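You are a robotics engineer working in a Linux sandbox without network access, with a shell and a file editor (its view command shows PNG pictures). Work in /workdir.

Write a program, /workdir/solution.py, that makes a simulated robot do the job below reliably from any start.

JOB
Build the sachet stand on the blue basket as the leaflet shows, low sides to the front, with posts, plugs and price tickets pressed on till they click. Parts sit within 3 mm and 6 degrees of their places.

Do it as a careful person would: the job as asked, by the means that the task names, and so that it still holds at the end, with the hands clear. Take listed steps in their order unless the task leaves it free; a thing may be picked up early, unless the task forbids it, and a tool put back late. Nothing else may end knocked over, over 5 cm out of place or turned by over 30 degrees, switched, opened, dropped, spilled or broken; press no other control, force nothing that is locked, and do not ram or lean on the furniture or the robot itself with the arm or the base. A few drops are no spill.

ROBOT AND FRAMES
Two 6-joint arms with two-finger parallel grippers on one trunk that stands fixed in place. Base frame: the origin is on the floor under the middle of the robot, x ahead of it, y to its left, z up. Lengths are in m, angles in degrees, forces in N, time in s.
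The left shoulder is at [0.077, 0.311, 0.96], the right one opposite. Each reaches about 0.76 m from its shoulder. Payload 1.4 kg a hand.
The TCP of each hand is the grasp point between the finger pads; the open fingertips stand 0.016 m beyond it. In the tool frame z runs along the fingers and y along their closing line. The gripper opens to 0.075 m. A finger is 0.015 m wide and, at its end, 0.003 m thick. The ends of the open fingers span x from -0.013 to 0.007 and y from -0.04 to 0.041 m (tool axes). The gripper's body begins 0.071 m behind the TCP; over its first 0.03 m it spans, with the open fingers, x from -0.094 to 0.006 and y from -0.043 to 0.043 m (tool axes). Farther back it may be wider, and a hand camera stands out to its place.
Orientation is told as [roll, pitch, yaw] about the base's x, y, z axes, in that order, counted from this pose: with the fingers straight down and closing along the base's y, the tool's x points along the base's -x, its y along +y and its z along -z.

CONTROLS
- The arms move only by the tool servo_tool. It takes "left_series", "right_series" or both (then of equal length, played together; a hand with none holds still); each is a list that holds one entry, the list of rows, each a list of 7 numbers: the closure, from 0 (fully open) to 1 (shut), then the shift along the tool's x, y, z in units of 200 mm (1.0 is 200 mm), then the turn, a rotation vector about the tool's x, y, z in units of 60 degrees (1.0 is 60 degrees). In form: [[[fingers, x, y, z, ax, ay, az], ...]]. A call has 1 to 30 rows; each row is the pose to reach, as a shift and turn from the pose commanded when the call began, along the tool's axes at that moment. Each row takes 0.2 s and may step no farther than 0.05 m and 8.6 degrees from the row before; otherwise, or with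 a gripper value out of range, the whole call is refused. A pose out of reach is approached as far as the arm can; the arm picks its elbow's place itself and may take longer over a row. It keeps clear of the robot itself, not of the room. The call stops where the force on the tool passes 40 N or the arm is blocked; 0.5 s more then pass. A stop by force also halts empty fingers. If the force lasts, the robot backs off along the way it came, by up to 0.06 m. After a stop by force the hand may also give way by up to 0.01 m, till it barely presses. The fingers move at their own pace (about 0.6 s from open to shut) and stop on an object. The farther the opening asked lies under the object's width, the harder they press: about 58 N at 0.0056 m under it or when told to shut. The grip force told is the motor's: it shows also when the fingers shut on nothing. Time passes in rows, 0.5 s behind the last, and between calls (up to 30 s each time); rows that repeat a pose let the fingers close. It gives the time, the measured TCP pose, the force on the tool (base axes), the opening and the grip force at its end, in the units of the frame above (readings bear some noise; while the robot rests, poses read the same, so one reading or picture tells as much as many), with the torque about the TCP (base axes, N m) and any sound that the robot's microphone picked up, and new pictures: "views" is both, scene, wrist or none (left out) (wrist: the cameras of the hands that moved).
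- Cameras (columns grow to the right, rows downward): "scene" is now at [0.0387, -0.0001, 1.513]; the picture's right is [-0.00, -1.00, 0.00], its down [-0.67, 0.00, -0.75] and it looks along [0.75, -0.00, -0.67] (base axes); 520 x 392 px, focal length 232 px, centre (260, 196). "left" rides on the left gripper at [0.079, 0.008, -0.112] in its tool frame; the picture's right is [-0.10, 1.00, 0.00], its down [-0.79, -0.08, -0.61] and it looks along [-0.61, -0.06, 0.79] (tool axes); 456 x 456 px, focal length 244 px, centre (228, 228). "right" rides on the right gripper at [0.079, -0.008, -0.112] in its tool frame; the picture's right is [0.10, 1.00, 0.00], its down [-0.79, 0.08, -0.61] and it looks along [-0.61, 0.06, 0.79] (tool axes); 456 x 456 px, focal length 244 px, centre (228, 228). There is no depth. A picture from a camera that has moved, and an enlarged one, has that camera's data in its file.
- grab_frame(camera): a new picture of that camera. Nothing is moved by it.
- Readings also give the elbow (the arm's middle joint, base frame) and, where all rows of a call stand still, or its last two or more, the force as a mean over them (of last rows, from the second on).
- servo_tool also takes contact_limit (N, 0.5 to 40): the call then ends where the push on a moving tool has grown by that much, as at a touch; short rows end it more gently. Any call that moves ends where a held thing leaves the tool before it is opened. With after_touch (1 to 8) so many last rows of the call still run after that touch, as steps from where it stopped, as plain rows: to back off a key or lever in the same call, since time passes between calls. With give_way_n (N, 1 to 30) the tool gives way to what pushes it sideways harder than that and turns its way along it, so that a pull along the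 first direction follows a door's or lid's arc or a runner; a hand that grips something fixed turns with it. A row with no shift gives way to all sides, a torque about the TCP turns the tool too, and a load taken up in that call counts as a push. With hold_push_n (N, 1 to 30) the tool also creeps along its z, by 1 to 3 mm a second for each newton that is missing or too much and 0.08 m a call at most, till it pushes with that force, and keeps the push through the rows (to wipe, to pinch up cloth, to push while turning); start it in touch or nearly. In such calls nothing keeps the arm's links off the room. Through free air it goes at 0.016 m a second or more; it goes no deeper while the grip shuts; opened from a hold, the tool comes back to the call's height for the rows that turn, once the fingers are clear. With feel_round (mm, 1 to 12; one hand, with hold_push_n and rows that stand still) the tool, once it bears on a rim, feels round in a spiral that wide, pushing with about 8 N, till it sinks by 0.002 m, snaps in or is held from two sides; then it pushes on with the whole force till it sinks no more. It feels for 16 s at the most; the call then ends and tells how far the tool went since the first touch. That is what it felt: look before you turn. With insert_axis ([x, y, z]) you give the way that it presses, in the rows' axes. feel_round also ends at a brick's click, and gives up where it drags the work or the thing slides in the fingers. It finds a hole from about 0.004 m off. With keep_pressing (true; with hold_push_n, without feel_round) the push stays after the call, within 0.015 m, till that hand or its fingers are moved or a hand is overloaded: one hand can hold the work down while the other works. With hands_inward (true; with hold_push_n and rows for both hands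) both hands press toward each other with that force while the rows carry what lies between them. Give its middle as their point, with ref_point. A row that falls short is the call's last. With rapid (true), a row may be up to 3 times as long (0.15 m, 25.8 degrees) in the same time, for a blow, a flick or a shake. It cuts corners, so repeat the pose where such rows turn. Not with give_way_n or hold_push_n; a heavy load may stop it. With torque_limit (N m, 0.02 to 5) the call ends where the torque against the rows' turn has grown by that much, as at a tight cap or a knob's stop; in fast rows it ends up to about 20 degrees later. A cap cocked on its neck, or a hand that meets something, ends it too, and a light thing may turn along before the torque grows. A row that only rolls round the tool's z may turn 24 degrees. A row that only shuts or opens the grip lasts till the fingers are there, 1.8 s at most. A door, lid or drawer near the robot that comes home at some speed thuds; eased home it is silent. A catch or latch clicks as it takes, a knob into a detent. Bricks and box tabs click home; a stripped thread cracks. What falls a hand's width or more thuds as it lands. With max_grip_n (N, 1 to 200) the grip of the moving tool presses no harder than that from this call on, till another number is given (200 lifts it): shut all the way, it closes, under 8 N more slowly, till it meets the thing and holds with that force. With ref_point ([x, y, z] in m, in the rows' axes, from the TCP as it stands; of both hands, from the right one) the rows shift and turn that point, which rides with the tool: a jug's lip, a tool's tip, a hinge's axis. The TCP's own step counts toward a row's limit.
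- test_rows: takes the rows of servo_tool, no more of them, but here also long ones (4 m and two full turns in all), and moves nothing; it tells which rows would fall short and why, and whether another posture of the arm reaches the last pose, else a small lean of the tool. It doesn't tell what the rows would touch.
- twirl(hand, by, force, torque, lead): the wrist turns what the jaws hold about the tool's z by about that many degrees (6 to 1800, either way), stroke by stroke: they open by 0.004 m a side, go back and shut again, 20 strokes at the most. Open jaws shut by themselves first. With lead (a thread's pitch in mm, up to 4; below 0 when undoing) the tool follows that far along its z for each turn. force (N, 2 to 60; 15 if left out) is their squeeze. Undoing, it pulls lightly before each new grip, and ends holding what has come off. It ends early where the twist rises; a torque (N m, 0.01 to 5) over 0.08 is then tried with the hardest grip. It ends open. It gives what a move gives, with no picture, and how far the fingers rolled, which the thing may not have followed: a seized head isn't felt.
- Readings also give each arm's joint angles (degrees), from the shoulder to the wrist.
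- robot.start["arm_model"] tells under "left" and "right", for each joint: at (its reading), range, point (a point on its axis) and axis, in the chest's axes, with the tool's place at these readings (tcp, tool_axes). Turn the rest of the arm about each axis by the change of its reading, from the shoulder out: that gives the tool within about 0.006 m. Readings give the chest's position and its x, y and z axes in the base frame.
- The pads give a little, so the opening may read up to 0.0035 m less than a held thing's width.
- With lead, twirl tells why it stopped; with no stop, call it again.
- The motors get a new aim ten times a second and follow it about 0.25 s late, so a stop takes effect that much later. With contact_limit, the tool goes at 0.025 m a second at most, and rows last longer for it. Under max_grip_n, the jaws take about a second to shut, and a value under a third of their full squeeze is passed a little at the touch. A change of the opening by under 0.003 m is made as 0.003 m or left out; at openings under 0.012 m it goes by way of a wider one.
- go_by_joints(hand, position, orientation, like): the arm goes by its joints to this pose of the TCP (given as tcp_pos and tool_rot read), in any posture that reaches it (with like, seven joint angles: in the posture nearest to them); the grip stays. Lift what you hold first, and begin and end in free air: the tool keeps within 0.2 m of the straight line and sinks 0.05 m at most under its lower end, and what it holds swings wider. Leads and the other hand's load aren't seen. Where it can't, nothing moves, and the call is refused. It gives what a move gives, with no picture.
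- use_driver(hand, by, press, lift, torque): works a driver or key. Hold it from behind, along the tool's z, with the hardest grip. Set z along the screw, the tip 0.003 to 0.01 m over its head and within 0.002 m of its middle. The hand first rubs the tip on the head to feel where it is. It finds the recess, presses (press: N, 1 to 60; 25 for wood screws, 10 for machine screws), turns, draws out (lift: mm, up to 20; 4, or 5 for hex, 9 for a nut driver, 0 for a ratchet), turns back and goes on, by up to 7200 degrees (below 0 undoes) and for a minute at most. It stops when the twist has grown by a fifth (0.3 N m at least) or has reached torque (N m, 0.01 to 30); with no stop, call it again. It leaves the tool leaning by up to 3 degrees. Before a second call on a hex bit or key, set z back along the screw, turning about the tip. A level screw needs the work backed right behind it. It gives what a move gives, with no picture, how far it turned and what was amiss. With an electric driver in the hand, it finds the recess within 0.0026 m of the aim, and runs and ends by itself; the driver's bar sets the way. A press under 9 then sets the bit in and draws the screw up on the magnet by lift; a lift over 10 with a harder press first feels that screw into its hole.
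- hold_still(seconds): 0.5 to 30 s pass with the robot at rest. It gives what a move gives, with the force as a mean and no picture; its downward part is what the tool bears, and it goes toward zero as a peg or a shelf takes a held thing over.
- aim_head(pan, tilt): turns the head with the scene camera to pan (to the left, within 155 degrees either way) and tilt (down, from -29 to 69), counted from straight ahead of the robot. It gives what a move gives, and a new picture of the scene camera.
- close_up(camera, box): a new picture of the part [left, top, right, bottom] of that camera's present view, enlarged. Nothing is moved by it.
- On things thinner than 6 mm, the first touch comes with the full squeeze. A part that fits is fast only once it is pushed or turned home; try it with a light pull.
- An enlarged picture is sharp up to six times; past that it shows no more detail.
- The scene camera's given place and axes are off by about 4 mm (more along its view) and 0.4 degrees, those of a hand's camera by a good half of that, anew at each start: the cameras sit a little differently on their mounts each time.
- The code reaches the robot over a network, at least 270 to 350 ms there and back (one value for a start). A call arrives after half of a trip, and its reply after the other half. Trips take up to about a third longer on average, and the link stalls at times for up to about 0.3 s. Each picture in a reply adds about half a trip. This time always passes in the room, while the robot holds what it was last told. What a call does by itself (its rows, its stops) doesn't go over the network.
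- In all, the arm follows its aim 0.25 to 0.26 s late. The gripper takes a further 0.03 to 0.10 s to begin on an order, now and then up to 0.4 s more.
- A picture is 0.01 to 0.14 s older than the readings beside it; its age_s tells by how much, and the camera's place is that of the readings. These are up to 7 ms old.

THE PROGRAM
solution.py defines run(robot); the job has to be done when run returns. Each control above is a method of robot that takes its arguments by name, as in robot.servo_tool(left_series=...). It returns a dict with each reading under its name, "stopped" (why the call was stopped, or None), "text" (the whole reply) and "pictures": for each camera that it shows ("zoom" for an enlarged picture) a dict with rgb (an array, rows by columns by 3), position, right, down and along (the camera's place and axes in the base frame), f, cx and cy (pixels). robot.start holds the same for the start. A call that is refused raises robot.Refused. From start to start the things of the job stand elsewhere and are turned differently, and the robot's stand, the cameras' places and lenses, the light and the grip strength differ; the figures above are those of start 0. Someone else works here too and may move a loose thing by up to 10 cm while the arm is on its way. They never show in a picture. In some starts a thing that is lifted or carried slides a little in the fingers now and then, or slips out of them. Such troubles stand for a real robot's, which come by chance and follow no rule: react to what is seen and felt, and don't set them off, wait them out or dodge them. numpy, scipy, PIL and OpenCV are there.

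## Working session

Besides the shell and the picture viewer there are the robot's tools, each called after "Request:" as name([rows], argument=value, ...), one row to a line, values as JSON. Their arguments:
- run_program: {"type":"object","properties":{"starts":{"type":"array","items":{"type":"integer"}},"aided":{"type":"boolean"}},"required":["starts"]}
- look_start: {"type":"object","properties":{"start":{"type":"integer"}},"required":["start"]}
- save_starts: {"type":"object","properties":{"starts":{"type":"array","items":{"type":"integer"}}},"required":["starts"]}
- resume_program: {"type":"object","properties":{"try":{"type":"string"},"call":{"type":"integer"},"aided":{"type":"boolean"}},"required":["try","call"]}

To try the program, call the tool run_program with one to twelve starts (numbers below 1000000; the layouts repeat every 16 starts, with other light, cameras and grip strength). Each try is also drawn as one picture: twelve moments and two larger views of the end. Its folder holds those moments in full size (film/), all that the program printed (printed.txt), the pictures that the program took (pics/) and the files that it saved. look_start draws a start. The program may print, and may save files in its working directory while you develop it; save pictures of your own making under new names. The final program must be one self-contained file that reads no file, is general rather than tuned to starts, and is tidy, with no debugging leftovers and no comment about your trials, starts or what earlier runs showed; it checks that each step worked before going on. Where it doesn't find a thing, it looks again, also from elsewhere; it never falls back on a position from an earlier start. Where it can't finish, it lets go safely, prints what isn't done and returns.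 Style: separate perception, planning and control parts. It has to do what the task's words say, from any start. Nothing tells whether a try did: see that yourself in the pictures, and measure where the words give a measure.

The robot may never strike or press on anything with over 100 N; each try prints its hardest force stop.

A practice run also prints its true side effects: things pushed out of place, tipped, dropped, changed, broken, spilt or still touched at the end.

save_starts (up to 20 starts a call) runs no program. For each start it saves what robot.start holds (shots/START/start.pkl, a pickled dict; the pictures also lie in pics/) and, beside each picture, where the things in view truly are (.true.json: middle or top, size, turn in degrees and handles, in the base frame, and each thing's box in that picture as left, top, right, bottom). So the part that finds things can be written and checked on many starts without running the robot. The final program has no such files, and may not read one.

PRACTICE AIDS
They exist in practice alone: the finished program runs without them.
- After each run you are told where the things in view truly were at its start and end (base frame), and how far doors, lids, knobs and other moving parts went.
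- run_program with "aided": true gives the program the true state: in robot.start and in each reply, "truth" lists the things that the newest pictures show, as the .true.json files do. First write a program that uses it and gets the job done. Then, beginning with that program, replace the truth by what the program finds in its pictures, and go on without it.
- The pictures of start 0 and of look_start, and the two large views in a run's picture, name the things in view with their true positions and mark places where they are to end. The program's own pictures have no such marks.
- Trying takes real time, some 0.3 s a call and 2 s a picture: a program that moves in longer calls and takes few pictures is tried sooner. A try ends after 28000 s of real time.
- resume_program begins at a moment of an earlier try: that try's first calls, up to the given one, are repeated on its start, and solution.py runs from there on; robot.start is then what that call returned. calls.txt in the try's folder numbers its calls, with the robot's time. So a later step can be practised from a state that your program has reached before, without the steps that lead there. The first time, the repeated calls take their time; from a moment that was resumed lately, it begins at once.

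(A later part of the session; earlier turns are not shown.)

```bash
cd /workdir && cat src/20_perception.py
```

```text
# ======================================================================================
# Perception: the models' edges are matched with the edges in the pictures.
# ======================================================================================

COLOURS = ("blue", "red", "green", "yellow", "wood", "dark", "white", "plain")
BLUE, RED, GREEN, YELLOW, WOOD, DARK, WHITE, PLAIN = range(8)
TABLE_RGB = np.array([150.0, 137.0, 108.0])


def ramp(value, low, high):
    return np.clip((value - low) / (high - low), 0, 1)


def colour_fits(rgb):
    """How well white-balanced colours fit each of COLOURS, from 0 to 1, along a new first axis."""
    total = rgb.sum(-1)
    r, g, b = np.moveaxis(rgb, -1, 0) / (total + 20)
    brightest = rgb.max(-1)
    blue = ramp(b - r, 0.10, 0.25)
    red = ramp(r - g, 0.22, 0.38)
    green = ramp(g - np.maximum(r, b), 0.08, 0.20)
    warm = ramp(r - g, 0.03, 0.07) * (1 - red)
    wood = ramp(r - b, 0.17, 0.25) * warm * ramp(brightest, 30, 45)
    yellow = ramp(g - b, 0.27, 0.35) * warm * ramp(brightest, 55, 85)
    grey = 1 - np.maximum.reduce([blue, red, green, ramp(r - b, 0.24, 0.36) * warm])
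    dark = ramp(brightest, 75, 45) * grey
    white = ramp(r - b, 0.24, 0.15) * ramp(brightest, 50, 75) * grey
    plain = ramp(brightest, 35, 55) * grey
    return np.array([blue, red, green, yellow, wood, dark, white, plain], np.float32)


def camera_pose(picture):
    axes = np.column_stack([picture["right"], picture["down"], picture["along"]])
    return pose(Rotation.from_matrix(axes).as_matrix(), picture["position"])


def passing(eye, rays, centre, radius):
    """Indices of the rays that pass through a ball."""
    offset = centre - eye
    clear = offset @ offset - radius ** 2
    return np.flatnonzero(rays @ offset > (np.sqrt(clear) if clear > 0 else -np.inf))


class View:
    """A picture and the frame of the camera that took it."""

    def __init__(self, picture, camera, gain):
        self.rgb = (np.asarray(picture["rgb"]) * gain).astype(np.float32)
        self.camera, self.f = camera, picture["f"]
        self.centre = np.array([picture["cx"], picture["cy"]]) - 0.5
        self.size = np.array(self.rgb.shape[1::-1])
        self._maps = {}

    def project(self, points):
        local = apply(inv(self.camera.world), points)
        depth = local[..., 2]
        return self.centre + self.f * local[..., :2] / np.maximum(depth, 1e-3)[..., None], depth

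    def rays(self, pixels):
        local = np.c_[(pixels - self.centre) / self.f, np.ones(len(pixels))]
        return unit(local) @ self.camera.world[:3, :3].T

    def shows(self, pixels, border=0):
        return np.all((pixels >= border) & (pixels <= self.size - 1 - border), axis=-1)

    def share_shown(self, body):
        pixels, depth = self.project(apply(body.world, body.skin[::3]))
        return np.mean(self.shows(pixels) & (depth > 0.02))

    def sample(self, pixels):
        return cv2.remap(self.rgb, pixels.astype(np.float32), None, cv2.INTER_CUBIC, borderMode=cv2.BORDER_REPLICATE)

    def lookup(self, colours, pixels, blur):
        """Blurred fit of the given colours at the given pixels."""
        if 0 not in self._maps:
            self._maps[0] = colour_fits(cv2.GaussianBlur(self.rgb, (0, 0), 0.6))
        if blur not in self._maps:
            self._maps[blur] = np.array([cv2.GaussianBlur(m, (0, 0), blur) for m in self._maps[0]])
        at = np.clip(pixels + 0.5, 0, self.size - 1).astype(np.int32)
        return self._maps[blur][colours, at[..., 1], at[..., 0]]

    def cast(self, pixels, scene, shrink=0.0):
        """What the models put at these pixels: range, colour, normal and whether it is traced."""
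        rays, eye = self.rays(pixels), self.camera.world[:3, 3]
        reach, colours = np.full(len(rays), np.inf), np.full(len(rays), PLAIN)
        normals, traced = np.zeros_like(rays), np.ones(len(rays), bool)
        for body in scene:
            T = body.world
            start, local = (eye - T[:3, 3]) @ T[:3, :3], rays @ T[:3, :3]
            if not len(passing(start, local, *body.ball)):
                continue
            for solid in body.solids:
                near = passing(start, local, *solid.ball)
                if len(near):
                    found, normal = solid.hit(start, local[near], shrink)
                    closer = found < reach[near]
                    near = near[closer]
                    reach[near], normals[near] = found[closer], normal[closer] @ T[:3, :3].T
                    colours[near], traced[near] = COLOURS.index(solid.colour), solid.traced
        return reach, colours, normals, traced


class Edges:
    """The edge points of one body that a view should show, with what lies on their two sides."""

    def __init__(self, view, body, scene, spacing=6.0):
        self.view, self.body = view, body
        T, eye = body.world, view.camera.world[:3, 3]
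        start = apply(inv(T), eye)
        points, tangents = _joined([
            s.outline(start, spacing * np.linalg.norm(s.ball[0] - start) / view.f) for s in body.solids if s.traced])
        pixels, depth = view.project(apply(T, points))
        keep = np.flatnonzero(view.shows(pixels, 4) & (depth > 0.025))
        reach = view.cast(pixels[keep], scene, 0.05 * MM)[0]
        keep = keep[reach > np.linalg.norm(points[keep] - start, axis=1)]
        points, pixels = points[keep], pixels[keep]
        along = unit(view.project(apply(T, points + 1e-5 * tangents[keep]))[0] - pixels)
        across = along[:, ::-1] * [1, -1]
        probes = pixels + np.array([-2.2, -0.15, 0.15, 2.2])[:, None, None] * across
        reach, colours, normals, traced = (
            a.reshape(4, len(pixels), *a.shape[1:]) for a in view.cast(probes.reshape(-1, 2), scene))
        rise = normals[2, :, 2] - normals[1, :, 2]
        clean = (colours[0] == colours[1]) & (colours[2] == colours[3])
        clean &= ~((colours == DARK) & ~traced).any(0)
        shaded = (np.abs(rise) > 0.6) & traced.all(0) & (colours[1] != DARK)
        shaded &= (np.abs(normals[0, :, 2] - normals[1, :, 2]) + np.abs(normals[3, :, 2] - normals[2, :, 2])) < 0.2
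        keep = clean & ((colours[1] != colours[2]) | shaded)
        self.points, self.pixels, self.across = points[keep], pixels[keep], across[keep]
        self.sides, self.solid_sides, self.rise = colours[1:3, keep], traced[1:3, keep], np.sign(rise[keep])

    def __len__(self):
        return len(self.points)

    def motion(self, frames):
        """Pixel motion (n, 2, 6 per frame) as each frame moves along and about its own axes."""
        camera = self.view.camera
        points = apply(self.body.world, self.points)
        x, y, z = apply(inv(camera.world), points).T
        one, zero = np.ones_like(x), np.zeros_like(x)
        lens = np.array([[one, zero, -x / z], [zero, one, -y / z]]) * self.view.f / z
        lens = lens.transpose(2, 0, 1) @ camera.world[:3, :3].T
        blocks = []
        for frame in frames:
            T = frame.world
            shift = (self.body.rides_on(frame) - camera.rides_on(frame)) * lens @ T[:3, :3]
            blocks += [shift, np.cross(apply(inv(T), points)[:, None], shift)]
        return np.concatenate(blocks, axis=2)

    def candidates(self, span, count=5):
        """Offsets across each edge point at which the picture has a fitting edge, and their merit."""
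        steps = np.arange(-np.ceil(span) - 4, np.ceil(span) + 4.1, 0.5)
        line = self.pixels[:, None] + steps[:, None] * self.across[:, None]
        along = self.across[:, None, ::-1] * [1, -1]
        profile = sum(self.view.sample(line + k * along) for k in (-1, 0, 1)) / 3
        profile = cv2.GaussianBlur(np.maximum(profile, 0), (7, 1), 1.1)
        slope = np.gradient(profile, axis=1) * 2
        strength = np.linalg.norm(slope, axis=2)
        fits, rows = colour_fits(profile), np.arange(len(self))
        merit = np.ones_like(strength)
        for colours, solid, offset in zip(self.sides, self.solid_sides, (4, -4)):
            fit = np.maximum(fits[colours, rows], fits[PLAIN] * ~solid[:, None])
            merit *= np.roll(fit, offset, axis=1)
        key = self.sides.min(0)
        step = np.roll(fits[key, rows], 4, axis=1) - np.roll(fits[key, rows], -4, axis=1)
        step *= np.where(key == self.sides[0], 1, -1)[:, None]
        shaded = self.sides[0] == self.sides[1]
        merit[shaded] *= 0.6 * (slope[shaded].sum(2) * self.rise[shaded, None] > 0)
        coloured = ~shaded & (key < WHITE) & (self.sides.max(0) != WOOD)
        merit[coloured] *= ramp(step[coloured], 0.1, 0.5)
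        peak = (strength > np.roll(strength, 1, axis=1)) & (strength >= np.roll(strength, -1, axis=1))
        merit *= peak * ramp(strength, 2.0, 9.0) * (np.abs(steps) <= span + 1)
        merit *= strength / (cv2.dilate(strength, np.ones((1, 11), np.uint8)) + 1e-6)
        best = np.clip(np.argsort(-merit, axis=1)[:, :count], 1, len(steps) - 2)
        before, at, after = (strength[rows[:, None], best + k] for k in (-1, 0, 1))
        fine = np.clip(0.25 * (after - before) / np.maximum(2 * at - before - after, 1e-6), -0.25, 0.25)
        return steps[best] + fine, merit[rows[:, None], best]


class Fit:
    """Moves frames so that the bodies' edges lie on those in the views.

    `loose` maps each frame that may move to the covariance of its present pose. Afterwards
    `covariance` holds what is left of it, and `support` tells how well a body was seen.
    """

    def __init__(self, views, bodies, scene, loose):
        self.views, self.bodies, self.scene = views, bodies, scene
        self.frames = list(loose)
        self.anchors = [frame.local.copy() for frame in self.frames]
        self.prior = np.zeros((6 * len(loose),) * 2)
        for k, covariance in enumerate(loose.values()):
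            self.prior[6 * k:6 * k + 6, 6 * k:6 * k + 6] = covariance
        self.posterior = self.prior
        self.matches = []

    def run(self, search=True):
        if search:
            self.search()
        for span in (9.0, 4.0, 2.5):
            self.refine(span)
        return self

    def covariance(self, frame):
        k = 6 * self.frames.index(frame)
        return self.posterior[k:k + 6, k:k + 6]

    def support(self, *bodies, view=None):
        """Share and number of the bodies' expected edge points that were found."""
        found = [hits for edges, hits in self.matches
                 if (not bodies or edges.body in bodies) and view in (None, edges.view)]
        found = np.concatenate(found) if found else np.zeros(0)
        return found.sum() / max(len(found), 1), int(found.sum())

    def undo(self):
        for frame, anchor in zip(self.frames, self.anchors):
            frame.local = anchor.copy()

    def _edges(self, spacing):
        found = [Edges(view, body, self.scene, spacing)
                 for view in self.views for body in self.bodies if view.share_shown(body)]
        return [edges for edges in found if len(edges)]

    def _offset(self):
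        return np.concatenate([to_vector(inv(a) @ f.local) for a, f in zip(self.anchors, self.frames)])

    def _move(self, change):
        for frame, v in zip(self.frames, change.reshape(-1, 6)):
            frame.local = frame.local @ from_vector(v)

    def search(self, trials=900):
        """Coarse alignment: random poses are scored by the colours on both sides of the edges."""
        random = np.random.default_rng(0)
        groups = [(e, np.flatnonzero((e.sides[0] != e.sides[1]) & (e.sides.min(0) < WHITE))) for e in self._edges(8.0)]
        thin = 1 + sum(len(rows) for _, rows in groups) // 300
        groups = [(e, rows[::thin], e.motion(self.frames)[rows[::thin]]) for e, rows in groups if len(rows)]
        if not groups:
            return
        root = np.linalg.cholesky(self.prior)
        motion = np.concatenate([m for _, _, m in groups]).reshape(-1, len(root)) @ root
        _, gains, modes = np.linalg.svd(motion / np.sqrt(len(motion) / 2), full_matrices=False)
        gains, modes = gains[gains > 1.5], modes[gains > 1.5] @ root.T
        if not len(gains):
            return
        cloud = random.normal(size=(3 * trials, len(gains))) * random.uniform(0.3, 1.5, (3 * trials, 1))
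        for blur in (8, 4, 4, 2, 2)[0 if gains[0] > 12 else 2:]:
            score, count = 0.0, 0
            for edges, rows, moves in groups:
                at = edges.pixels[rows] + (cloud @ (moves @ modes.T).reshape(-1, len(gains)).T).reshape(-1, len(rows), 2)
                key = edges.sides[:, rows].min(0)
                out = edges.across[rows] * np.where(key == edges.sides[0, rows], blur, -blur)[:, None]
                score = score + (edges.view.lookup(key, at - out, blur) - edges.view.lookup(key, at + out, blur)).sum(1)
                count += len(rows)
            best = cloud[np.argsort(0.002 * (cloud ** 2).sum(1) - score / count)[:trials // 30]]
            jitter = random.normal(size=(trials, len(gains))) * np.minimum(0.45 * blur / gains, 0.5)
            cloud = np.vstack([best, np.repeat(best, 30, axis=0) + jitter])
        self._move(best[0] @ modes)

    def refine(self, span):
        """Robust least squares on the edges found within `span` pixels."""
        groups = self._edges(6.0)
        self.matches = []
        if not groups:
            return
        offsets, merit = (np.vstack(column) for column in zip(*(e.candidates(span) for e in groups)))
        J = np.vstack([np.einsum("ni,nij->nj", e.across, e.motion(self.frames)) for e in groups])
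        floor = np.concatenate([
            np.hypot(0.45, 0.12 * MM * e.view.f / e.view.project(apply(e.body.world, e.points))[1]) for e in groups])
        stiffness, offset = np.linalg.inv(self.prior), self._offset()
        change = np.zeros(len(offset))
        for width in np.geomspace(span / 2, 0.3, 12):
            sigma = np.hypot(width, floor)
            miss = (offsets - (J @ change)[:, None]) / sigma[:, None]
            belief = merit * np.exp(-0.5 * miss ** 2)
            total = belief.sum(1)
            weight = total / (total + 0.15) / (2 * sigma) ** 2
            wanted = (belief * offsets).sum(1) / (total + 1e-12)
            information = J.T @ (weight[:, None] * J) + stiffness
            change = np.linalg.solve(information, J.T @ (weight * wanted) - stiffness @ offset)
        self._move(change)
        self.posterior = np.linalg.inv(information)
        hits = ((np.abs(miss) < 2.2) & (merit > 0.08)).any(1)
        self.matches = list(zip(groups, np.split(hits, np.cumsum([len(e) for e in groups])[:-1])))
```

```bash
cd /workdir && cat src/25_eyes.py src/30_planning.py
```

```text
def likely_places(view, thing, bodies, known):
    """Poses on the table at which a thing's colours fit the view, the best first."""
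    grid = np.mgrid[0.34:0.96:0.01, -0.62:0.62:0.01].reshape(2, -1).T
    grid = np.c_[grid, np.full(len(grid), TABLE_Z + 12 * MM)]
    pixels = view.project(grid)[0]
    amount = view.lookup(COLOURS.index(thing.colour), pixels, 8) * view.shows(pixels)
    amount *= np.isinf(view.cast(pixels, known)[0])
    shifts = np.c_[np.mgrid[-48:49:4, -60:61:4].reshape(2, -1).T * MM, np.zeros(25 * 31)]
    yaws = range(-90, 90, 12) if thing.kind == "plug rack" else range(-50, 51, 10)
    found = []
    while amount.max() > 0.2 and len(found) < 10 * len(yaws):
        seed = grid[amount.argmax()]
        amount[np.linalg.norm(grid - seed, axis=1) < 0.07] = 0
        moves = view.project(seed + shifts)[0] - view.project(seed)[0]
        for yaw in yaws:
            thing.put(on_table(*seed[:2], yaw))
            outline = view.project(np.vstack([apply(body.world, body.corners) for body in bodies]))[0]
            (left, top), (right, bottom) = outline.min(0) - 6, outline.max(0) + 6
            window = np.mgrid[left:right:34j, top:bottom:22j].reshape(2, -1).T
            colours = view.cast(window, bodies)[1]
            overlaps = [np.zeros(len(moves))]
            for colour in np.unique(colours[colours < WHITE]):
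                seen = view.lookup(colour, window + moves[:, None], 1)
                shared = seen @ (colours == colour)
                overlaps.append(shared / (seen.sum(1) + np.sum(colours == colour) - shared))
            score = np.mean(overlaps, axis=0)
            found.append((score.max(), *(seed + shifts[score.argmax()])[:2], yaw))
    return [on_table(*place[1:]) for place in sorted(found, reverse=True)[:4]]


def white_balance(picture, camera, scene):
    """Gains that give the bare table in a picture its known colour."""
    view = View(picture, camera, 1.0)
    grid = np.mgrid[0.42:0.8:0.01, -0.5:0.5:0.01].reshape(2, -1).T
    pixels, depth = view.project(np.c_[grid, np.full(len(grid), TABLE_Z)])
    pixels = pixels[view.shows(pixels) & (depth > 0.05)]
    rgb = view.sample(pixels[None, np.isinf(view.cast(pixels, scene)[0])])[0]
    rgb = rgb[np.argsort(rgb.min(1))[int(0.45 * len(rgb)):int(0.9 * len(rgb))]]
    gain = TABLE_RGB / np.median(rgb, axis=0)
    return gain / np.sqrt(gain.mean())


def read_pose(reply, side):
    rotation = Rotation.from_euler("xyz", reply[side + "_tool_rot"], degrees=True).as_matrix()
    return pose(rotation @ FINGERS_DOWN, reply[side + "_tcp_pos"])


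class Hand(Frame):
    """Where a hand truly is: its readings, corrected by a Kalman filter that learns from pictures.

    The filter's state holds an offset and a slope for each joint, the sag of the three joints
    that bear the arm, and shifts of the base and of the tool.
    """

    SIGMA = np.r_[np.full(6, 2.5 * DEG), np.full(6, 0.012), np.full(3, 1.5 * DEG), np.array([8, 8, 2, 1, 1, 1]) * MM]
    WANDER = np.array([0.2, 0.25, 0.3, 0.4, 0.4, 0.4]) * DEG
    MIDDLE = np.array([0, 40, 80, 20, 0, 0]) * DEG

    def __init__(self, side, reply):
        super().__init__(side, palm())
        self.side = side
        self.mount = inv(read_pose(reply, side)) @ camera_pose(reply["pictures"][side])
        self.camera = Frame("camera", camera_case(), self.mount, self)
        self.fingers = [Frame("finger", finger(k), parent=self) for k in both(1)]
        self.links = [Frame("forearm", forearm()), Frame("wrist", wrist())]
        self.bodies = [self, self.camera, *self.fingers, *self.links]
        self.grip = Frame("grip", parent=self)
        self.state, self.covariance = np.zeros(len(self.SIGMA)), np.diag(self.SIGMA ** 2)
        self.gain = np.ones(3)
        self.feel(reply)
        self.seen_at = self.q

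    def feel(self, reply):
        self.q = inverse(self.side, read_pose(reply, self.side))
        self.width = reply[self.side + "_grip_width"]
        self._place()

    def pose_at(self, q):
        T = forward(self.side, q + self._terms(q) @ self.state[:15])
        return pose(None, self.state[15:18]) @ T @ pose(None, self.state[18:])

    def joints_for(self, T):
        """The readings at which the hand truly has this pose."""
        true = inverse(self.side, pose(None, -self.state[15:18]) @ T @ pose(None, -self.state[18:]))
        return true - self._terms(true - self.state[:6]) @ self.state[:15]

    def doubt(self):
        """Covariance of the present pose; it grows with the way gone since the last look."""
        way = np.linalg.norm(self.q - self.seen_at) / (40 * DEG)
        self.covariance[:6, :6] += np.diag(self.WANDER ** 2) * np.clip(way, 0.1, 1.0)
        self.seen_at = self.q
        return self._effect() @ self.covariance @ self._effect().T

    def learn(self, left_over):
        """Takes in the pose to which a fit has moved this frame, with its covariance."""
        effect = self._effect()
        before = effect @ self.covariance @ effect.T
        gain = self.covariance @ effect.T @ np.linalg.inv(before)
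        for _ in range(3):
            self.state += gain @ to_vector(inv(self.pose_at(self.q)) @ self.local)
        self.covariance -= gain @ (before - left_over) @ gain.T
        self._place()

    def _terms(self, q):
        levers = np.sin(np.cumsum(q[1:4])) * [0.26, 0.25, 0.2]
        return np.c_[np.eye(6), np.diag(q - self.MIDDLE), np.eye(6)[:, 1:4] * np.cumsum(levers[::-1])[::-1]]

    def _effect(self):
        shifts = np.r_[np.c_[self.pose_at(self.q)[:3, :3].T, np.eye(3)], np.zeros((3, 6))]
        return np.c_[jacobian(self.side, self.q) @ self._terms(self.q), shifts]

    def _place(self):
        self.local = self.pose_at(self.q)
        for link, T in zip(self.links, chain(self.side, self.q + self.state[:6])[2:4]):
            link.local = T
        for jaw, k in zip(self.fingers, both(1)):
            jaw.local = pose(None, (0, k * self.width / 2, 0))


class Eyes:
    """Takes the pictures and keeps the bench and the hands in agreement with them."""

    HEAD_AIMS = ((-5, 52), (-22, 55), (12, 49))
    SETTLING = spread([1.0, 1.0, 0.05], [0.03, 0.03, 0.5])

    def __init__(self, robot, bench, hands):
        self.robot, self.bench, self.hands = robot, bench, hands
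        self.head = Frame("head")
        self.camera = Frame("scene camera", parent=self.head)
        self.camera_doubt = spread([4, 4, 7], 0.5)
        self.whole, self.gain = None, None
        self.missing = set(bench.loose())

    def arms(self):
        return [body for hand in self.hands for body in hand.bodies]

    def known(self):
        return [thing for thing in self.bench.things if thing.root not in self.missing]

    def scene(self):
        return self.known() + self.arms()

    def aim(self, pan, tilt):
        self.whole = self.robot.aim_head(pan=pan, tilt=tilt)["pictures"]["scene"]
        self.head.local = camera_pose(self.whole)
        self.gain = white_balance(self.whole, self.camera, self.arms())

    def scene_view(self, point, zoom):
        picture = self._close_up("scene", View(self.whole, self.camera, 1.0), point, zoom)
        self.head.local = camera_pose(picture)
        return View(picture, self.camera, self.gain)

    def hand_view(self, hand, whole=None, point=None, zoom=None):
        if whole is None:
            picture = self.robot.grab_frame(camera=hand.side)["pictures"][hand.side]
        else:
            picture = self._close_up(hand.side, whole, point, zoom)
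        return View(picture, hand.camera, hand.gain)

    def _close_up(self, camera, whole, point, zoom):
        half = whole.size / zoom / 2
        centre = np.clip(whole.project(np.asarray(point))[0], half, whole.size - half)
        window = np.round(np.r_[centre - half, centre + half]).astype(int).tolist()
        return self.robot.close_up(camera=camera, box=window)["pictures"]["zoom"]

    def survey(self):
        """Finds all loose things with the head's camera, turning the head for those it misses."""
        self.missing = set(self.bench.loose())
        for pan, tilt in self.HEAD_AIMS:
            self.aim(pan, tilt)
            overview, views = self.scene_view((0.62, 0.009 * pan, TABLE_Z), 410 / self.whole["f"]), []
            for thing in self.bench.loose():
                if thing in self.missing and self._find(thing, overview, views):
                    self.missing.remove(thing)
            found = [thing for thing in self.bench.loose() if thing not in self.missing]
            loose = {thing: spread([5, 5, 0], [0, 0, 2]) for thing in found}
            fit = Fit(views, self.known(), self.scene(), {self.camera: self.camera_doubt, **loose}).run(False)
            self.camera_doubt = spread(0.5, 0.05)
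            for thing in found:
                thing.doubt = self.SETTLING
            if not self.missing:
                break
        if (pan, tilt) != self.HEAD_AIMS[0]:
            self.aim(*self.HEAD_AIMS[0])

    def _find(self, thing, overview, views):
        bodies = self.bench.group(thing)
        for place in likely_places(overview, thing, bodies, self.scene()):
            thing.put(place)
            if not any(view.share_shown(thing) == 1 for view in views):
                views.append(self.scene_view(place[:3, 3], 4))
            view = max(views, key=lambda v: v.share_shown(thing))
            fit = Fit([view], bodies, bodies + self.scene(), {thing: spread([6, 6, 4], [0.3, 0.3, 6])}).run()
            if fit.support()[0] > 0.65:
                eye, seen = self.camera.world[:3, 3], thing.world[:3, 3]
                thing.put(on_table(*(eye + (seen - eye) * (eye[2] - TABLE_Z) / (eye[2] - seen[2]))[:2],
                                   yaw_of(thing.world)))
                return True
        return False

    def meet(self, hand):
        """First look through a hand's camera: its colours, its mount and the hand's true pose."""
        picture = self.robot.grab_frame(camera=hand.side)["pictures"][hand.side]
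        hand.gain = white_balance(picture, hand.camera, self.scene())
        view = View(picture, hand.camera, hand.gain)
        doubt = hand.doubt()
        for _ in range(3):
            fit = Fit([view], self.known(), self.scene(), {hand: doubt}).run()
            if fit.support()[0] > 0.65:
                loose = {hand: doubt, hand.camera: spread([2, 2, 3], 0.25)}
                fit = Fit([view], self.known() + hand.fingers, self.scene(), loose).run(False).run(False)
                hand.learn(fit.covariance(hand) + spread(1, 0.2))
                return True
        return False

    def look(self, hand, views, slack=None, search=True):
        """Fits a hand, the loose things in view and, within `slack`, what the hand holds."""
        shown = [thing for thing in self.known() if any(view.share_shown(thing) for view in views)]
        roots = [thing for thing in self.bench.loose() if any(body.root is thing for body in shown)]
        loose = {hand: hand.doubt(), **{thing: thing.doubt + self.SETTLING for thing in roots}}
        if slack is not None:
            loose[hand.grip] = slack
        fit = Fit(views, shown, self.scene(), loose).run(search)
        hand.learn(fit.covariance(hand))
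        for thing in roots:
            thing.doubt = fit.covariance(thing)
        return fit


# ======================================================================================
# Planning
# ======================================================================================

Plan = namedtuple("Plan", "cost hand grasp source_turn seat_turn")


def pinch(point, heading, tilt, beyond):
    """Tool pose on a part, with `point` of the part between the pads, `beyond` mm past the TCP."""
    return pose(tool_axes(heading, tilt), np.array(point) * MM) @ shift_mm(0, 0, -beyond)


def grasps(kind):
    """Ways to hold a kind of part, each with a cost."""
    for tilt in range(20, 73, 4):
        cost = (tilt / 40) ** 2
        if kind == "post":
            yield cost, pinch((0, 0, 55), 0, tilt, 4)
        elif kind == "plug":
            yield cost, pinch((0, 0, 25), 0, tilt, 10)
        elif kind == "ticket":
            yield cost, pinch((0, 0, 30.5), 0, tilt, 9)
        elif kind == "divider":
            yield cost, pinch((0, 0, 44), 0, tilt, 5)
        elif kind == "basket":
            for x, y in itertools.product((0, -15, -30), both(95)):
                yield cost - x / 15, pinch((x, y, 35), 0, tilt, 5)
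        else:
            for end, heading in itertools.product(both(1), range(20, 71, 10)):
                yield cost, pinch((0, 95 * end, 54), -heading * end, tilt, 10)


def clearance(points, bodies, far=0.04):
    """Distance of each point from the table and the bodies, up to `far`."""
    distance = np.minimum(points[:, 2] - TABLE_Z, far)
    centre, radius = ball_round(points)
    for body in bodies:
        T = inv(body.world)
        if np.linalg.norm(apply(T, centre) - body.ball[0]) < radius + body.ball[1] + far:
            local = apply(T, points)
            near = np.all((local > body.corners.min(0) - far) & (local < body.corners.max(0) + far), axis=1)
            if near.any():
                distance[near] = np.min([distance[near]] + [s.distance(local[near]) for s in body.solids], axis=0)
    return distance


class Sweep:
    """A hand at some opening, with what it carries, as points that have to keep clear of bodies."""

    def __init__(self, hand, opening, obstacles, carried=()):
        self.hand, self.obstacles = hand, obstacles
        jaws = [np.vstack([jaw.skin, jaw.corners[:4] + (0, 0, 3.7 * MM)]) + (0, k * opening / 2, 0)
                for jaw, k in zip(hand.fingers, both(1))]
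        rest = [apply(inv(hand.world) @ body.world, body.skin) for body in (hand, hand.camera, *carried)]
        self.points = np.vstack(jaws + rest)
        self.margins = np.minimum(3 * MM + 0.08 * np.linalg.norm(self.points, axis=1), 12 * MM)

    def room(self, T):
        """The least clearance at a tool pose, as a share of the margin wished for."""
        return (clearance(apply(T, self.points), self.obstacles) / self.margins).min()

    def room_along(self, route, floor):
        """The least room on a route of joint positions; gives up once it is under `floor`."""
        least = np.inf
        for a, b in zip(route, route[1:]):
            for q in np.linspace(a, b, 2 + int(np.abs(b - a).max() / (2.5 * DEG)))[1:]:
                links = [apply(T, link.skin[::4]) for link, T in zip(self.hand.links, chain(self.hand.side, q)[2:4])]
                least = min(least, self.room(self.hand.pose_at(q)),
                            clearance(np.vstack(links), self.obstacles).min() / (15 * MM))
                if least <= floor:
                    return least
        return least


def strain(hand, T):
    """Cost of a posture: it grows near the joints' limits and as the wrist turns aside."""
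    q = hand.joints_for(T)
    room = joint_room(q)
    return np.inf if room < 12 else (max(50 - room, 0) / 16) ** 2 + (q[4] / (40 * DEG)) ** 2


def best_turn(sweep, place, grasp, kind):
    """Cost and turn of the best among a part's like-looking turns for the hand to be at a place."""
    turns = [pose(turn("z", angle)) for angle in range(0, 360, kind.symmetry)]
    best = (np.inf, turns[0])
    for cost, k in sorted((strain(sweep.hand, place @ S @ grasp), k) for k, S in enumerate(turns)):
        if cost >= best[0]:
            break
        T = place @ turns[k] @ grasp
        above = shift_mm(0, 0, 35) @ T
        room = min(sweep.room(T), sweep.room(above))
        if room > 0.15 and joint_room(sweep.hand.joints_for(above)) > 8:
            best = min(best, (cost + 8 * max(1.2 - room, 0) ** 2, turns[k]), key=lambda option: option[0])
    return best


def plan_move(part, seat, hands, things):
    """The best hand and grasp for taking a part to a seat, or None."""
    kind, plans = KINDS[part.kind], []
    for hand in hands:
        sweep = Sweep(hand, kind.opening * MM, [thing for thing in things if not thing.rides_on(part)])
        on_part = Sweep(hand, kind.opening * MM, [part])
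        for cost, grasp in grasps(part.kind):
            if all(cost < plan.cost for plan in plans) and on_part.room(part.world @ grasp) > 0.3:
                taking, source_turn = best_turn(sweep, part.world, grasp, kind)
                if taking < np.inf:
                    putting, seat_turn = best_turn(sweep, seat, grasp, kind)
                    plans.append(Plan(cost + taking + putting, hand, grasp, source_turn, seat_turn))
    return min((plan for plan in plans if plan.cost < np.inf), key=lambda plan: plan.cost, default=None)


def plan_route(sweep, goal):
    """Joint positions that lead a hand to a pose: straight, or over and in front of what is in the way."""
    hand, ends = sweep.hand, (sweep.hand.world, goal)

    def aside(T, height, back):
        home = unit((ARM_BASE[hand.side] - T[:3, 3]) * (1, 1, 0))
        return hand.joints_for(pose(None, back * home + max(height - T[2, 3], 0) * UP) @ T)

    top, first, last = max(T[2, 3] for T in ends), hand.q, hand.joints_for(goal)
    routes = [[first, last]]
    for rise, *backs in itertools.product((-0.08, 0, 0.03, 0.07, 0.13, 0.2), (0, 0.06, 0.15), (0, 0.06, 0.15)):
        vias = [aside(T, top + rise, back) for T, back in zip(ends, backs)]
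        if min(map(joint_room, vias)) > 5:
            routes.append([first, *vias, last])
    routes.sort(key=lambda route: np.linalg.norm(np.diff(route, axis=0), axis=1).sum())
    enough, best = min(1.6, *(0.9 * sweep.room(T) for T in ends)), (-np.inf, routes[0])
    for route in routes:
        best = max(best, (sweep.room_along(route, best[0]), route), key=lambda option: option[0])
        if best[0] >= enough:
            break
    return best


def rest_pose(side):
    return pose(tool_axes(0, 15), (0.29, 0.45 if side == "left" else -0.45, 1.0))


def leaflet_steps():
    """The leaflet's order: kind and colour of each part, the basket that bears it and its place there."""
    for below, colour in zip((None, *TIERS), TIERS):
        if below:
            yield "basket", colour, below, (0, 0, TIER)
        yield "ticket", colour, colour, (-60, TICKET_LEFT, LOW_RIM - CLIP)
        yield "divider", "white", colour, (0, 0, FLOOR)
        if colour != TIERS[-1]:
            for corner in ("rear right", "front right", "rear left", "front left"):
                yield "post", colour, colour, (*CORNERS[corner], RIM - PEG)
    yield "header", "yellow", TIERS[-1], (60, 0, RIM - PEG)
    for corner in ("front left", "front right"):
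        yield "plug", "white", TIERS[-1], (*CORNERS[corner], RIM - PEG)
```

```bash
cd /workdir && cat src/40_control.py src/50_job.py dev.py build.py show.sh tools.py; cat exp/opt.py
```

```text
# ======================================================================================
# Control
# ======================================================================================

class Arm:
    """Moves one soft arm. All aims are joint readings; the commands lead them by the joints' play."""

    STIFFNESS = np.array([80.0, 80.0, 80.0, 10.0, 10.0, 10.0])
    PLAY = np.array([0.28, 1.05, 0.38, 0.33, 0.55, 0.55]) * DEG
    DROOP = np.array([0.0, -0.12, -0.1, 0.0, 0.0, 0.0]) * DEG
    NUDGE = np.array([0.08, 0.12, 0.15, 0.2, 0.25, 0.25]) * DEG
    LEVERS = np.array([1.0, 1.0, 0.7, 0.35, 0.3, 0.3])
    WIDEST = 75 * MM

    def __init__(self, robot, hand):
        self.robot, self.hand, self.side = robot, hand, hand.side
        self.command = forward(self.side, hand.q)
        self.load = (0.0, np.zeros(3))
        self.closure = 0.0
        self.sounds = []

    @property
    def aim(self):
        return inverse(self.side, self.command)

    def send(self, commands, **options):
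        """Plays joint commands, one a row; returns whether all of them ran."""
        for first in range(0, len(commands), 30):
            poses = [forward(self.side, np.clip(q, *JOINT_RANGE.T)) for q in commands[first:first + 30]]
            scale = np.repeat([0.2, 60 * DEG], 3)
            rows = [[self.closure, *(to_vector(inv(self.command) @ T) / scale).tolist()] for T in poses]
            reply = self._heard(self.robot.servo_tool(**{self.side + "_series": [rows]}, **options))
            self.command = read_pose(reply, self.side) if reply["stopped"] else poses[-1]
            if reply["stopped"]:
                return False
        return True

    def glide(self, commands, pace, **options):
        """Leads the command through joint positions at `pace` degrees a row, easing into the last."""
        route = np.array([self.aim, *commands])
        way = np.r_[0, np.cumsum(np.abs(np.diff(route, axis=0)) @ self.LEVERS + 1e-9)] / DEG
        strides = [0.0]
        while sum(strides) < way[-1]:
            strides.append(min(pace, 0.12 + 1.7 * strides[-1]))
        at = np.cumsum(strides[::-1]) / sum(strides) * way[-1]
        return self.send(np.column_stack([np.interp(at, way, joint) for joint in route.T]), **options)

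    def follow(self, route, pace=3.5):
        """Moves through joint readings, taking up each joint's play as it turns round."""
        commands, q = [], self.hand.q
        lead = np.clip(self.aim - q - self.sag(q), -2.5 * self.PLAY, 2.5 * self.PLAY)
        for goal in route:
            way = np.sign(goal - q)
            lead = lead + way * np.maximum(self.PLAY - way * lead, 0) * ramp(np.abs(goal - q), 0, self.NUDGE)
            commands += [q + lead + self.sag(q), goal + lead + self.sag(goal)]
            q = goal
        return self.glide(commands, pace)

    def line(self, T, pace=1.0):
        """Moves the hand straight to a true pose."""
        start = self.hand.world
        count = 1 + int(np.linalg.norm(T[:3, 3] - start[:3, 3]) / (15 * MM))
        return self.follow([self.hand.joints_for(between(start, T, k / count)) for k in range(1, count + 1)], pace)

    def shift(self, mm, pace=1.0):
        return self.line(shift_mm(*mm) @ self.hand.world, pace)

    def settle(self, T, points, within):
        """Creeps to a true pose till `points` (in the hand's axes) are `within` mm of their places."""
        for _ in range(7):
            miss = (apply(T, points) - apply(self.hand.world, points)) / MM
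            twist = to_vector(inv(T) @ self.hand.world)[3:]
            if np.hypot(*miss.T[:2]).max() < within and abs(miss[:, 2].mean()) < 1.3 and np.abs(twist).max() < DEG:
                return True
            goal = T @ from_vector(np.r_[0, 0, 0, np.clip(twist, -0.15 * DEG, 0.15 * DEG)])
            goal[:3, 3] += (apply(T, points) - apply(goal, points)).mean(0)
            self.line(goal, 0.7)
        return False

    def sag(self, q):
        """The lead that bears the arm and its load."""
        return self.DROOP + self.yielding(q, self.load[0] * UP, self.load[1])

    def yielding(self, q, force, point):
        """How far the joints give under a force at a point given in the hand's axes."""
        push = self.hand.pose_at(q)[:3, :3].T @ force
        return jacobian(self.side, q).T @ np.r_[push, np.cross(point, push)] / self.STIFFNESS

    def bear(self, T, force, point):
        """Pushes with a force through a point, on something that keeps the hand at the true pose T."""
        q = self.hand.joints_for(T)
        way = np.sign(np.round((self.hand.joints_for(pose(None, 3 * MM * unit(force)) @ T) - q) / self.NUDGE))
        return self.glide([q + self.sag(q) + self.PLAY * way + self.yielding(q, force, point)], 1.5)

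    def relax(self):
        """Takes all push off the hand where it stands."""
        self.glide([self.hand.q + self.sag(self.hand.q)], 3.0)

    def fingers(self, width, **options):
        self.closure = float(np.clip(1 - width / self.WIDEST, 0, 1))
        self.send([self.aim] * 2, **options)

    def anchor(self):
        """Sets the command anew, so that it is known exactly; only in free air."""
        T = forward(self.side, self.hand.q)
        angles = Rotation.from_matrix(T[:3, :3] @ FINGERS_DOWN).as_euler("xyz", degrees=True)
        self._heard(self.robot.go_by_joints(hand=self.side, position=T[:3, 3].tolist(), orientation=angles.tolist()))
        self.command = T

    def _heard(self, reply):
        self.hand.feel(reply)
        self.force = np.array(reply[self.side + "_force"])
        return reply


# ======================================================================================
# The job
# ======================================================================================

class Trouble(Exception):
    """A step did not work."""


class Builder:
    FRESH_GRIP = spread([1.5, 0.5, 1.5], [1, 2, 1])
    CARRIED_GRIP = spread([2, 0.4, 2], [1, 4, 1])
    STILL_GRIP = spread([0.4, 0.2, 0.4], [0.3, 0.7, 0.3])

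    def __init__(self, robot):
        self.bench = Bench()
        self.hands = [Hand(side, robot.start) for side in HANDS]
        self.arms = {hand: Arm(robot, hand) for hand in self.hands}
        self.eyes = Eyes(robot, self.bench, self.hands)
        self.done = 0

    def get_ready(self):
        for arm in self.arms.values():
            arm.follow([inverse(arm.side, rest_pose(arm.side))])
            arm.anchor()
        self.eyes.survey()
        for hand, side in zip(self.hands, (1, -1)):
            self.travel(hand, pose(tool_axes(-15 * side, 8), (0.42, 0.22 * side - 0.03, 0.91)))
            self.eyes.meet(hand)

    def travel(self, hand, goal):
        for other in self.hands:
            if other is not hand and np.linalg.norm((other.world - rest_pose(other.side))[:3, 3]) > 0.05:
                self._go(other, rest_pose(other.side))
        self._go(hand, goal)

    def _go(self, hand, goal):
        carried = self.bench.group(hand)
        sweep = Sweep(hand, hand.width, [thing for thing in self.eyes.known() if thing not in carried], carried)
        room, route = plan_route(sweep, goal)
        print('  route', len(route), 'room %.2f' % room)
        self.arms[hand].follow(route[1:])

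    def build(self):
        for kind, colour, bearer, at in list(leaflet_steps())[self.done:]:
            parts = [thing for thing in self.bench.things
                     if (thing.kind, thing.colour) == (kind, colour) and not thing.rides_on(self.bench.stand)]
            self.mount(min(parts, key=lambda part: part.world[1, 3]), self.bench.baskets[bearer], shift_mm(*at))
            self.done += 1

    def mount(self, part, bearer, seat):
        plan = plan_move(part, bearer.world @ seat, self.hands, self.eyes.known())
        if plan is None:
            print('no plan')
            return
        print(plan.hand.side, 'tilt', 180 - lean_of(plan.grasp))
        part.local = part.local @ plan.source_turn
        self.pick(plan.hand, part, plan.grasp)
        self.place(plan.hand, part, bearer, seat @ plan.seat_turn)

    def pick(self, hand, part, grasp):
        arm, kind, eyes = self.arms[hand], KINDS[part.kind], self.eyes
        arm.fingers(kind.opening * MM)
        above = shift_mm(0, 0, kind.overlap + 8)
        self.travel(hand, shift_mm(0, 0, 20) @ above @ part.world @ grasp)
        eyes.look(hand, [eyes.hand_view(hand)])
        arm.settle(above @ part.world @ grasp, np.zeros((1, 3)), 2.0)
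        arm.line(shift_mm(0, 0, 5) @ part.world @ grasp)
        eyes.look(hand, [eyes.hand_view(hand)], search=False)
        arm.settle(part.world @ grasp, np.zeros((1, 3)), 0.9)
        arm.fingers(0)
        print('  width', hand.width)
        hand.grip.local = np.eye(4)
        part.attach(hand.grip)
        part.local[1, 3] -= (part.local @ grasp)[1, 3]
        eyes.look(hand, [eyes.hand_view(hand)], self.FRESH_GRIP, search=False)
        arm.load = (kind.weight, part.local[:3, 3])
        start = hand.world
        for rise in (8, kind.depth + 4, kind.depth + 30):
            arm.line(shift_mm(0, 0, rise) @ start)
        eyes.look(hand, self.close_views(hand, part), self.CARRIED_GRIP)

    def close_views(self, hand, part):
        whole = self.eyes.hand_view(hand)
        centre = apply(part.world, (0, 0, 15 * MM))
        if part.ball[1] > 0.05:
            return [whole, self.eyes.scene_view(centre, 5)]
        return [whole, self.eyes.hand_view(hand, whole, centre, 3), self.eyes.scene_view(centre, 6)]

    def place(self, hand, part, bearer, seat):
        arm, kind, eyes = self.arms[hand], KINDS[part.kind], self.eyes
        feet = np.array([(x, y, 0) for x, y in kind.feet]) * MM

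        def held():
            return inv(hand.world) @ part.world

        def at(height):
            return bearer.world @ seat @ shift_mm(0, 0, height) @ inv(held())

        def say(tag):
            v = to_vector(inv(bearer.world @ seat) @ part.world)
            print('  ', tag, seat[:3, :3] @ v[:3] / MM, seat[:3, :3] @ v[3:] / DEG, arm.force, hand.width, _D['call'])
            return v[2] / MM

        self.travel(hand, at(kind.depth + 25))
        eyes.look(hand, [eyes.hand_view(hand)], self.CARRIED_GRIP)
        arm.line(at(kind.depth + 8)); say('8')
        eyes.look(hand, self.close_views(hand, part), self.FRESH_GRIP, search=False); say('seen')
        arm.settle(at(kind.depth + 3), apply(held(), feet), 0.7 if part.ball[1] < 0.1 else 1.2); say('settled')
        arm.shift((0, 0, -8), 0.5); h = say('in')
        arm.shift((0, 0, -h), 0.7); h = say('home')
        if kind.clicks:
            eyes.look(hand, [eyes.hand_view(hand)], self.STILL_GRIP, search=False); say('seen')
            T = hand.world
            for force in range(4, 30, 4):
                T[2, 3] = hand.world[2, 3]
                ok = arm.bear(T, -force * UP, held()[:3, 3]); h = say('press %d' % force)
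                if not ok or 'click' in _D['last']['text']:
                    print({k: v for k, v in _D['last'].items() if not k.startswith(('left', 'right', 'text', 'truth'))})
                    break
        arm.relax(); say('relaxed')
        arm.fingers(kind.opening * MM); say('open')
        arm.load = (0.0, np.zeros(3))
        part.attach(bearer)
        part.local = seat.copy()
        arm.shift((0, 0, kind.overlap + 10))
        views = self.close_views(hand, part)
        eyes.look(hand, views)
        Fit(views, self.bench.group(self.bench.stand), eyes.scene(), {hand: spread(1, .3), self.bench.stand: eyes.SETTLING, part: spread([1, 1, 5], 3)}).run(); say('RESULT')
        part.local = seat.copy()
        arm.shift((0, 0, 15))


def run(robot):
    builder = Builder(robot)
    builder.get_ready()
    builder.build()
# ---- development hooks ----
import pickle as _pk, time as _tm, traceback as _tb, os as _os
np.set_printoptions(suppress=True, precision=2, linewidth=200)
_D = dict(call=0, pic=0, log=[], n=0, truth=[])
class _Rec:
    def __init__(s, robot): s._r = robot; s.start = robot.start; s.Refused = robot.Refused
    def __getattr__(s, name):
        def f(**kw):
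            r = getattr(s._r, name)(**kw); _D['call'] += 1
            if r.get('pictures'): _D['pic'] += 1
            if r.get('truth'): _D['truth'] = r['truth']
            _D['log'].append((name, kw, {**r, 'pictures': {k: {**p, 'rgb': None} for k, p in r.get('pictures', {}).items()}}))
            if 'time' in r: _D['last'] = r
            extra = [l for l in r['text'].split('\n') if any(w in l for w in ('sound', 'click', 'thud', 'heard', 'short', 'left the', 'reach'))]
            if r['stopped'] or extra: print('   !! call', _D['call'], r['stopped'] or '', extra)
            return r
        return f
def _overlay(fit, view, k=1.5):
    im = (255 * (np.clip(view.rgb, 0, 255)[:, :, ::-1] / 255) ** 0.8).astype(np.uint8)
    im = cv2.resize(im, None, fx=k, fy=k, interpolation=cv2.INTER_CUBIC)
    for e, h in fit.matches:
        if e.view is view:
            uv = (view.project(apply(e.body.world, e.points))[0] + 0.5) * k - 0.5
            for q, ok in zip(uv, h): cv2.circle(im, (int(q[0] * 16), int(q[1] * 16)), 16, (255, 255, 0) if ok else (255, 0, 255), -1, cv2.LINE_AA, 4)
    return im
_run0 = Fit.run
def _run(s, *a, **k):
    t = _tm.process_time(); _run0(s, *a, **k); _D['n'] += 1
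    if not s.views: return s
    ims = [_overlay(s, v) for v in s.views]; H = max(i.shape[0] for i in ims)
    cv2.imwrite('fit%03d.jpg' % _D['n'], np.hstack([np.pad(i, ((0, H - i.shape[0]), (0, 4), (0, 0))) for i in ims]))
    out = []
    for f, a0 in zip(s.frames, s.anchors):
        v = to_vector(inv(a0) @ f.local); b = [x for x in s.bodies if x.rides_on(f)]
        sh, n = s.support(*b) if b else (0, 0)
        if isinstance(f, Thing): out.append('%s %.2f/%d %.1f' % (f.name[:6], sh, n, np.linalg.norm(v[:3]) * 1e3))
        else: out.append('%s %s%s' % (f.name, np.round(v[:3] * 1e3, 1), np.round(v[3:] / DEG, 1)) + (' %.2f/%d' % (sh, n) if n and not isinstance(f, Hand) else ''))
    print('   fit%03d c%d p%d %.1fs %.2f/%d |' % (_D['n'], _D['call'], _D['pic'], _tm.process_time() - t, *s.support()), ' | '.join(out))
    return s
Fit.run = _run
_job = run
def run(robot):
    t = _tm.time()
    try: _job(_Rec(robot))
    except Exception: print(_tb.format_exc())
    _pk.dump((dict(robot.start), _D['log']), open('log.pkl', 'wb'))
    print('calls', _D['call'], 'pics', _D['pic'], 'real %.0f s' % (_tm.time() - t), 'cpu %.0f' % _tm.process_time(), ' ' * 2500)
if 'Builder' in globals():
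    _mount0 = Builder.mount
    def _mount(s, part, *a, **k):
        print('=== step', s.done, part.name, 'call', _D['call'], 'time', _D['last']['time'])
        if s.done >= _LAST: raise Trouble('dev stop')
        return _mount0(s, part, *a, **k)
    Builder.mount = _mount
    _settle0 = Arm.settle
    def _settle(s, T, *a, **k):
        c = _D['call']; r = _settle0(s, T, *a, **k); m = to_vector(inv(T) @ s.hand.world)
        print('   settle', r, _D['call'] - c, T[:3, :3] @ m[:3] / MM, m[3:] / DEG); return r
    Arm.settle = _settle
"""build.py [extra files]: concatenates src/*.py (+ dev hooks + extras) into solution.py; 'final' = src only"""
import glob,sys
a=sys.argv[1:]
s=''.join(open(f).read() for f in sorted(glob.glob('/workdir/src/*.py'))).rstrip()+'\n'
if a!=['final']:
    for f in a+['/workdir/dev.py']: s+='\n\n'+open(f).read()
open('/workdir/solution.py','w').write(s); print(len(s.splitlines()),'lines')
#!/bin/bash
# show.sh run from to : printed.txt between steps, compact
awk -v a="$2" -v b="$3" '/^=== step/{s=$3} s!=""&&s>=a&&s<=b' runs/$1/printed.txt | sed -E 's/\| (red ba|green |header|post r|divide|plug r) [^|]*//g; s/ +/ /g; s/\[ /[/g; s/ \]/]/g; s/ c[0-9]+ p[0-9]+ [0-9.]+s//' | cut -c1-220
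import numpy as np, cv2, json
def loadpic(f):
    p={k:(np.array(v) if isinstance(v,list) else v) for k,v in json.load(open(f[:-4]+'.json')).items()}
    p['rgb']=cv2.imread(f)[:,:,::-1].copy(); return p
def proj(p,X):
    d=np.asarray(X)-p['position']; z=d@p['along']
    return np.stack([p['cx']+p['f']*(d@p['right'])/z,p['cy']+p['f']*(d@p['down'])/z],-1)
def ortho(p,o,ex,ey,xr,yr,s=6,grid=10,gamma=1.0):
    xs=np.arange(xr[0],xr[1],1/s); ys=np.arange(yr[1],yr[0],-1/s)
    X=np.array(o)+xs[None,:,None]*1e-3*np.array(ex)+ys[:,None,None]*1e-3*np.array(ey)
    uv=(proj(p,X)-0.5).astype(np.float32)
    im=cv2.remap(p['rgb'][:,:,::-1].copy(),uv[...,0],uv[...,1],cv2.INTER_CUBIC)
    im=(255*(im/255.)**gamma).astype(np.uint8)
    return gridon(im,xr,yr,s,grid)
def gridon(im,xr,yr,s,grid):
    g=im.copy()
    for x in np.arange(np.ceil(xr[0]/grid)*grid,xr[1],grid):
        u=int(round((x-xr[0])*s)); cv2.line(g,(u,0),(u,im.shape[0]),(255,0,255),1)
    for y in np.arange(np.ceil(yr[0]/grid)*grid,yr[1],grid):
        v=int(round((yr[1]-y)*s)); cv2.line(g,(0,v),(im.shape[1],v),(255,0,255),1)
    im=cv2.addWeighted(im,0.7,g,0.3,0)
    for x in np.arange(np.ceil(xr[0]/grid)*grid,xr[1],grid): cv2.putText(im,'%g'%x,(int((x-xr[0])*s)+1,10),0,0.33,(255,255,255),1)
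    for y in np.arange(np.ceil(yr[0]/grid)*grid,yr[1],grid): cv2.putText(im,'%g'%y,(0,int((yr[1]-y)*s)-1),0,0.33,(255,255,255),1)
    return im
def hcat(ims):
    h=max(i.shape[0] for i in ims)
    return np.hstack([np.pad(i,((0,h-i.shape[0]),(0,4),(0,0))) for i in ims])
def vcat(ims):
    w=max(i.shape[1] for i in ims)
    return np.vstack([np.pad(i,((0,4),(0,w-i.shape[1]),(0,0))) for i in ims])
import glob,types,pickle,time
def lib(*files):
    m=types.ModuleType('sol'); import sys; sys.modules['sol']=m
    for f in files or sorted(glob.glob('/workdir/src/*.py')): exec(compile(open(f).read(),f,'exec'),m.__dict__)
    return m
def overlay(S,fit,view,k=2,crop=None,gamma=0.8):
    im=(255*(np.clip(view.rgb,0,255)[:,:,::-1]/255)**gamma).astype(np.uint8)
    im=cv2.resize(im,None,fx=k,fy=k,interpolation=cv2.INTER_CUBIC)
    for e,h in fit.matches:
        if e.view is view:
            uv=(view.project(S.apply(e.body.world,e.points))[0]+0.5)*k-0.5
            for q,ok in zip(uv,h): cv2.circle(im,(int(q[0]*16),int(q[1]*16)),16,(255,255,0) if ok else (255,0,255),-1,cv2.LINE_AA,4)
    if crop: im=im[int(crop[1]*k):int(crop[3]*k),int(crop[0]*k):int(crop[2]*k)]
    return im
_LAST=4
```

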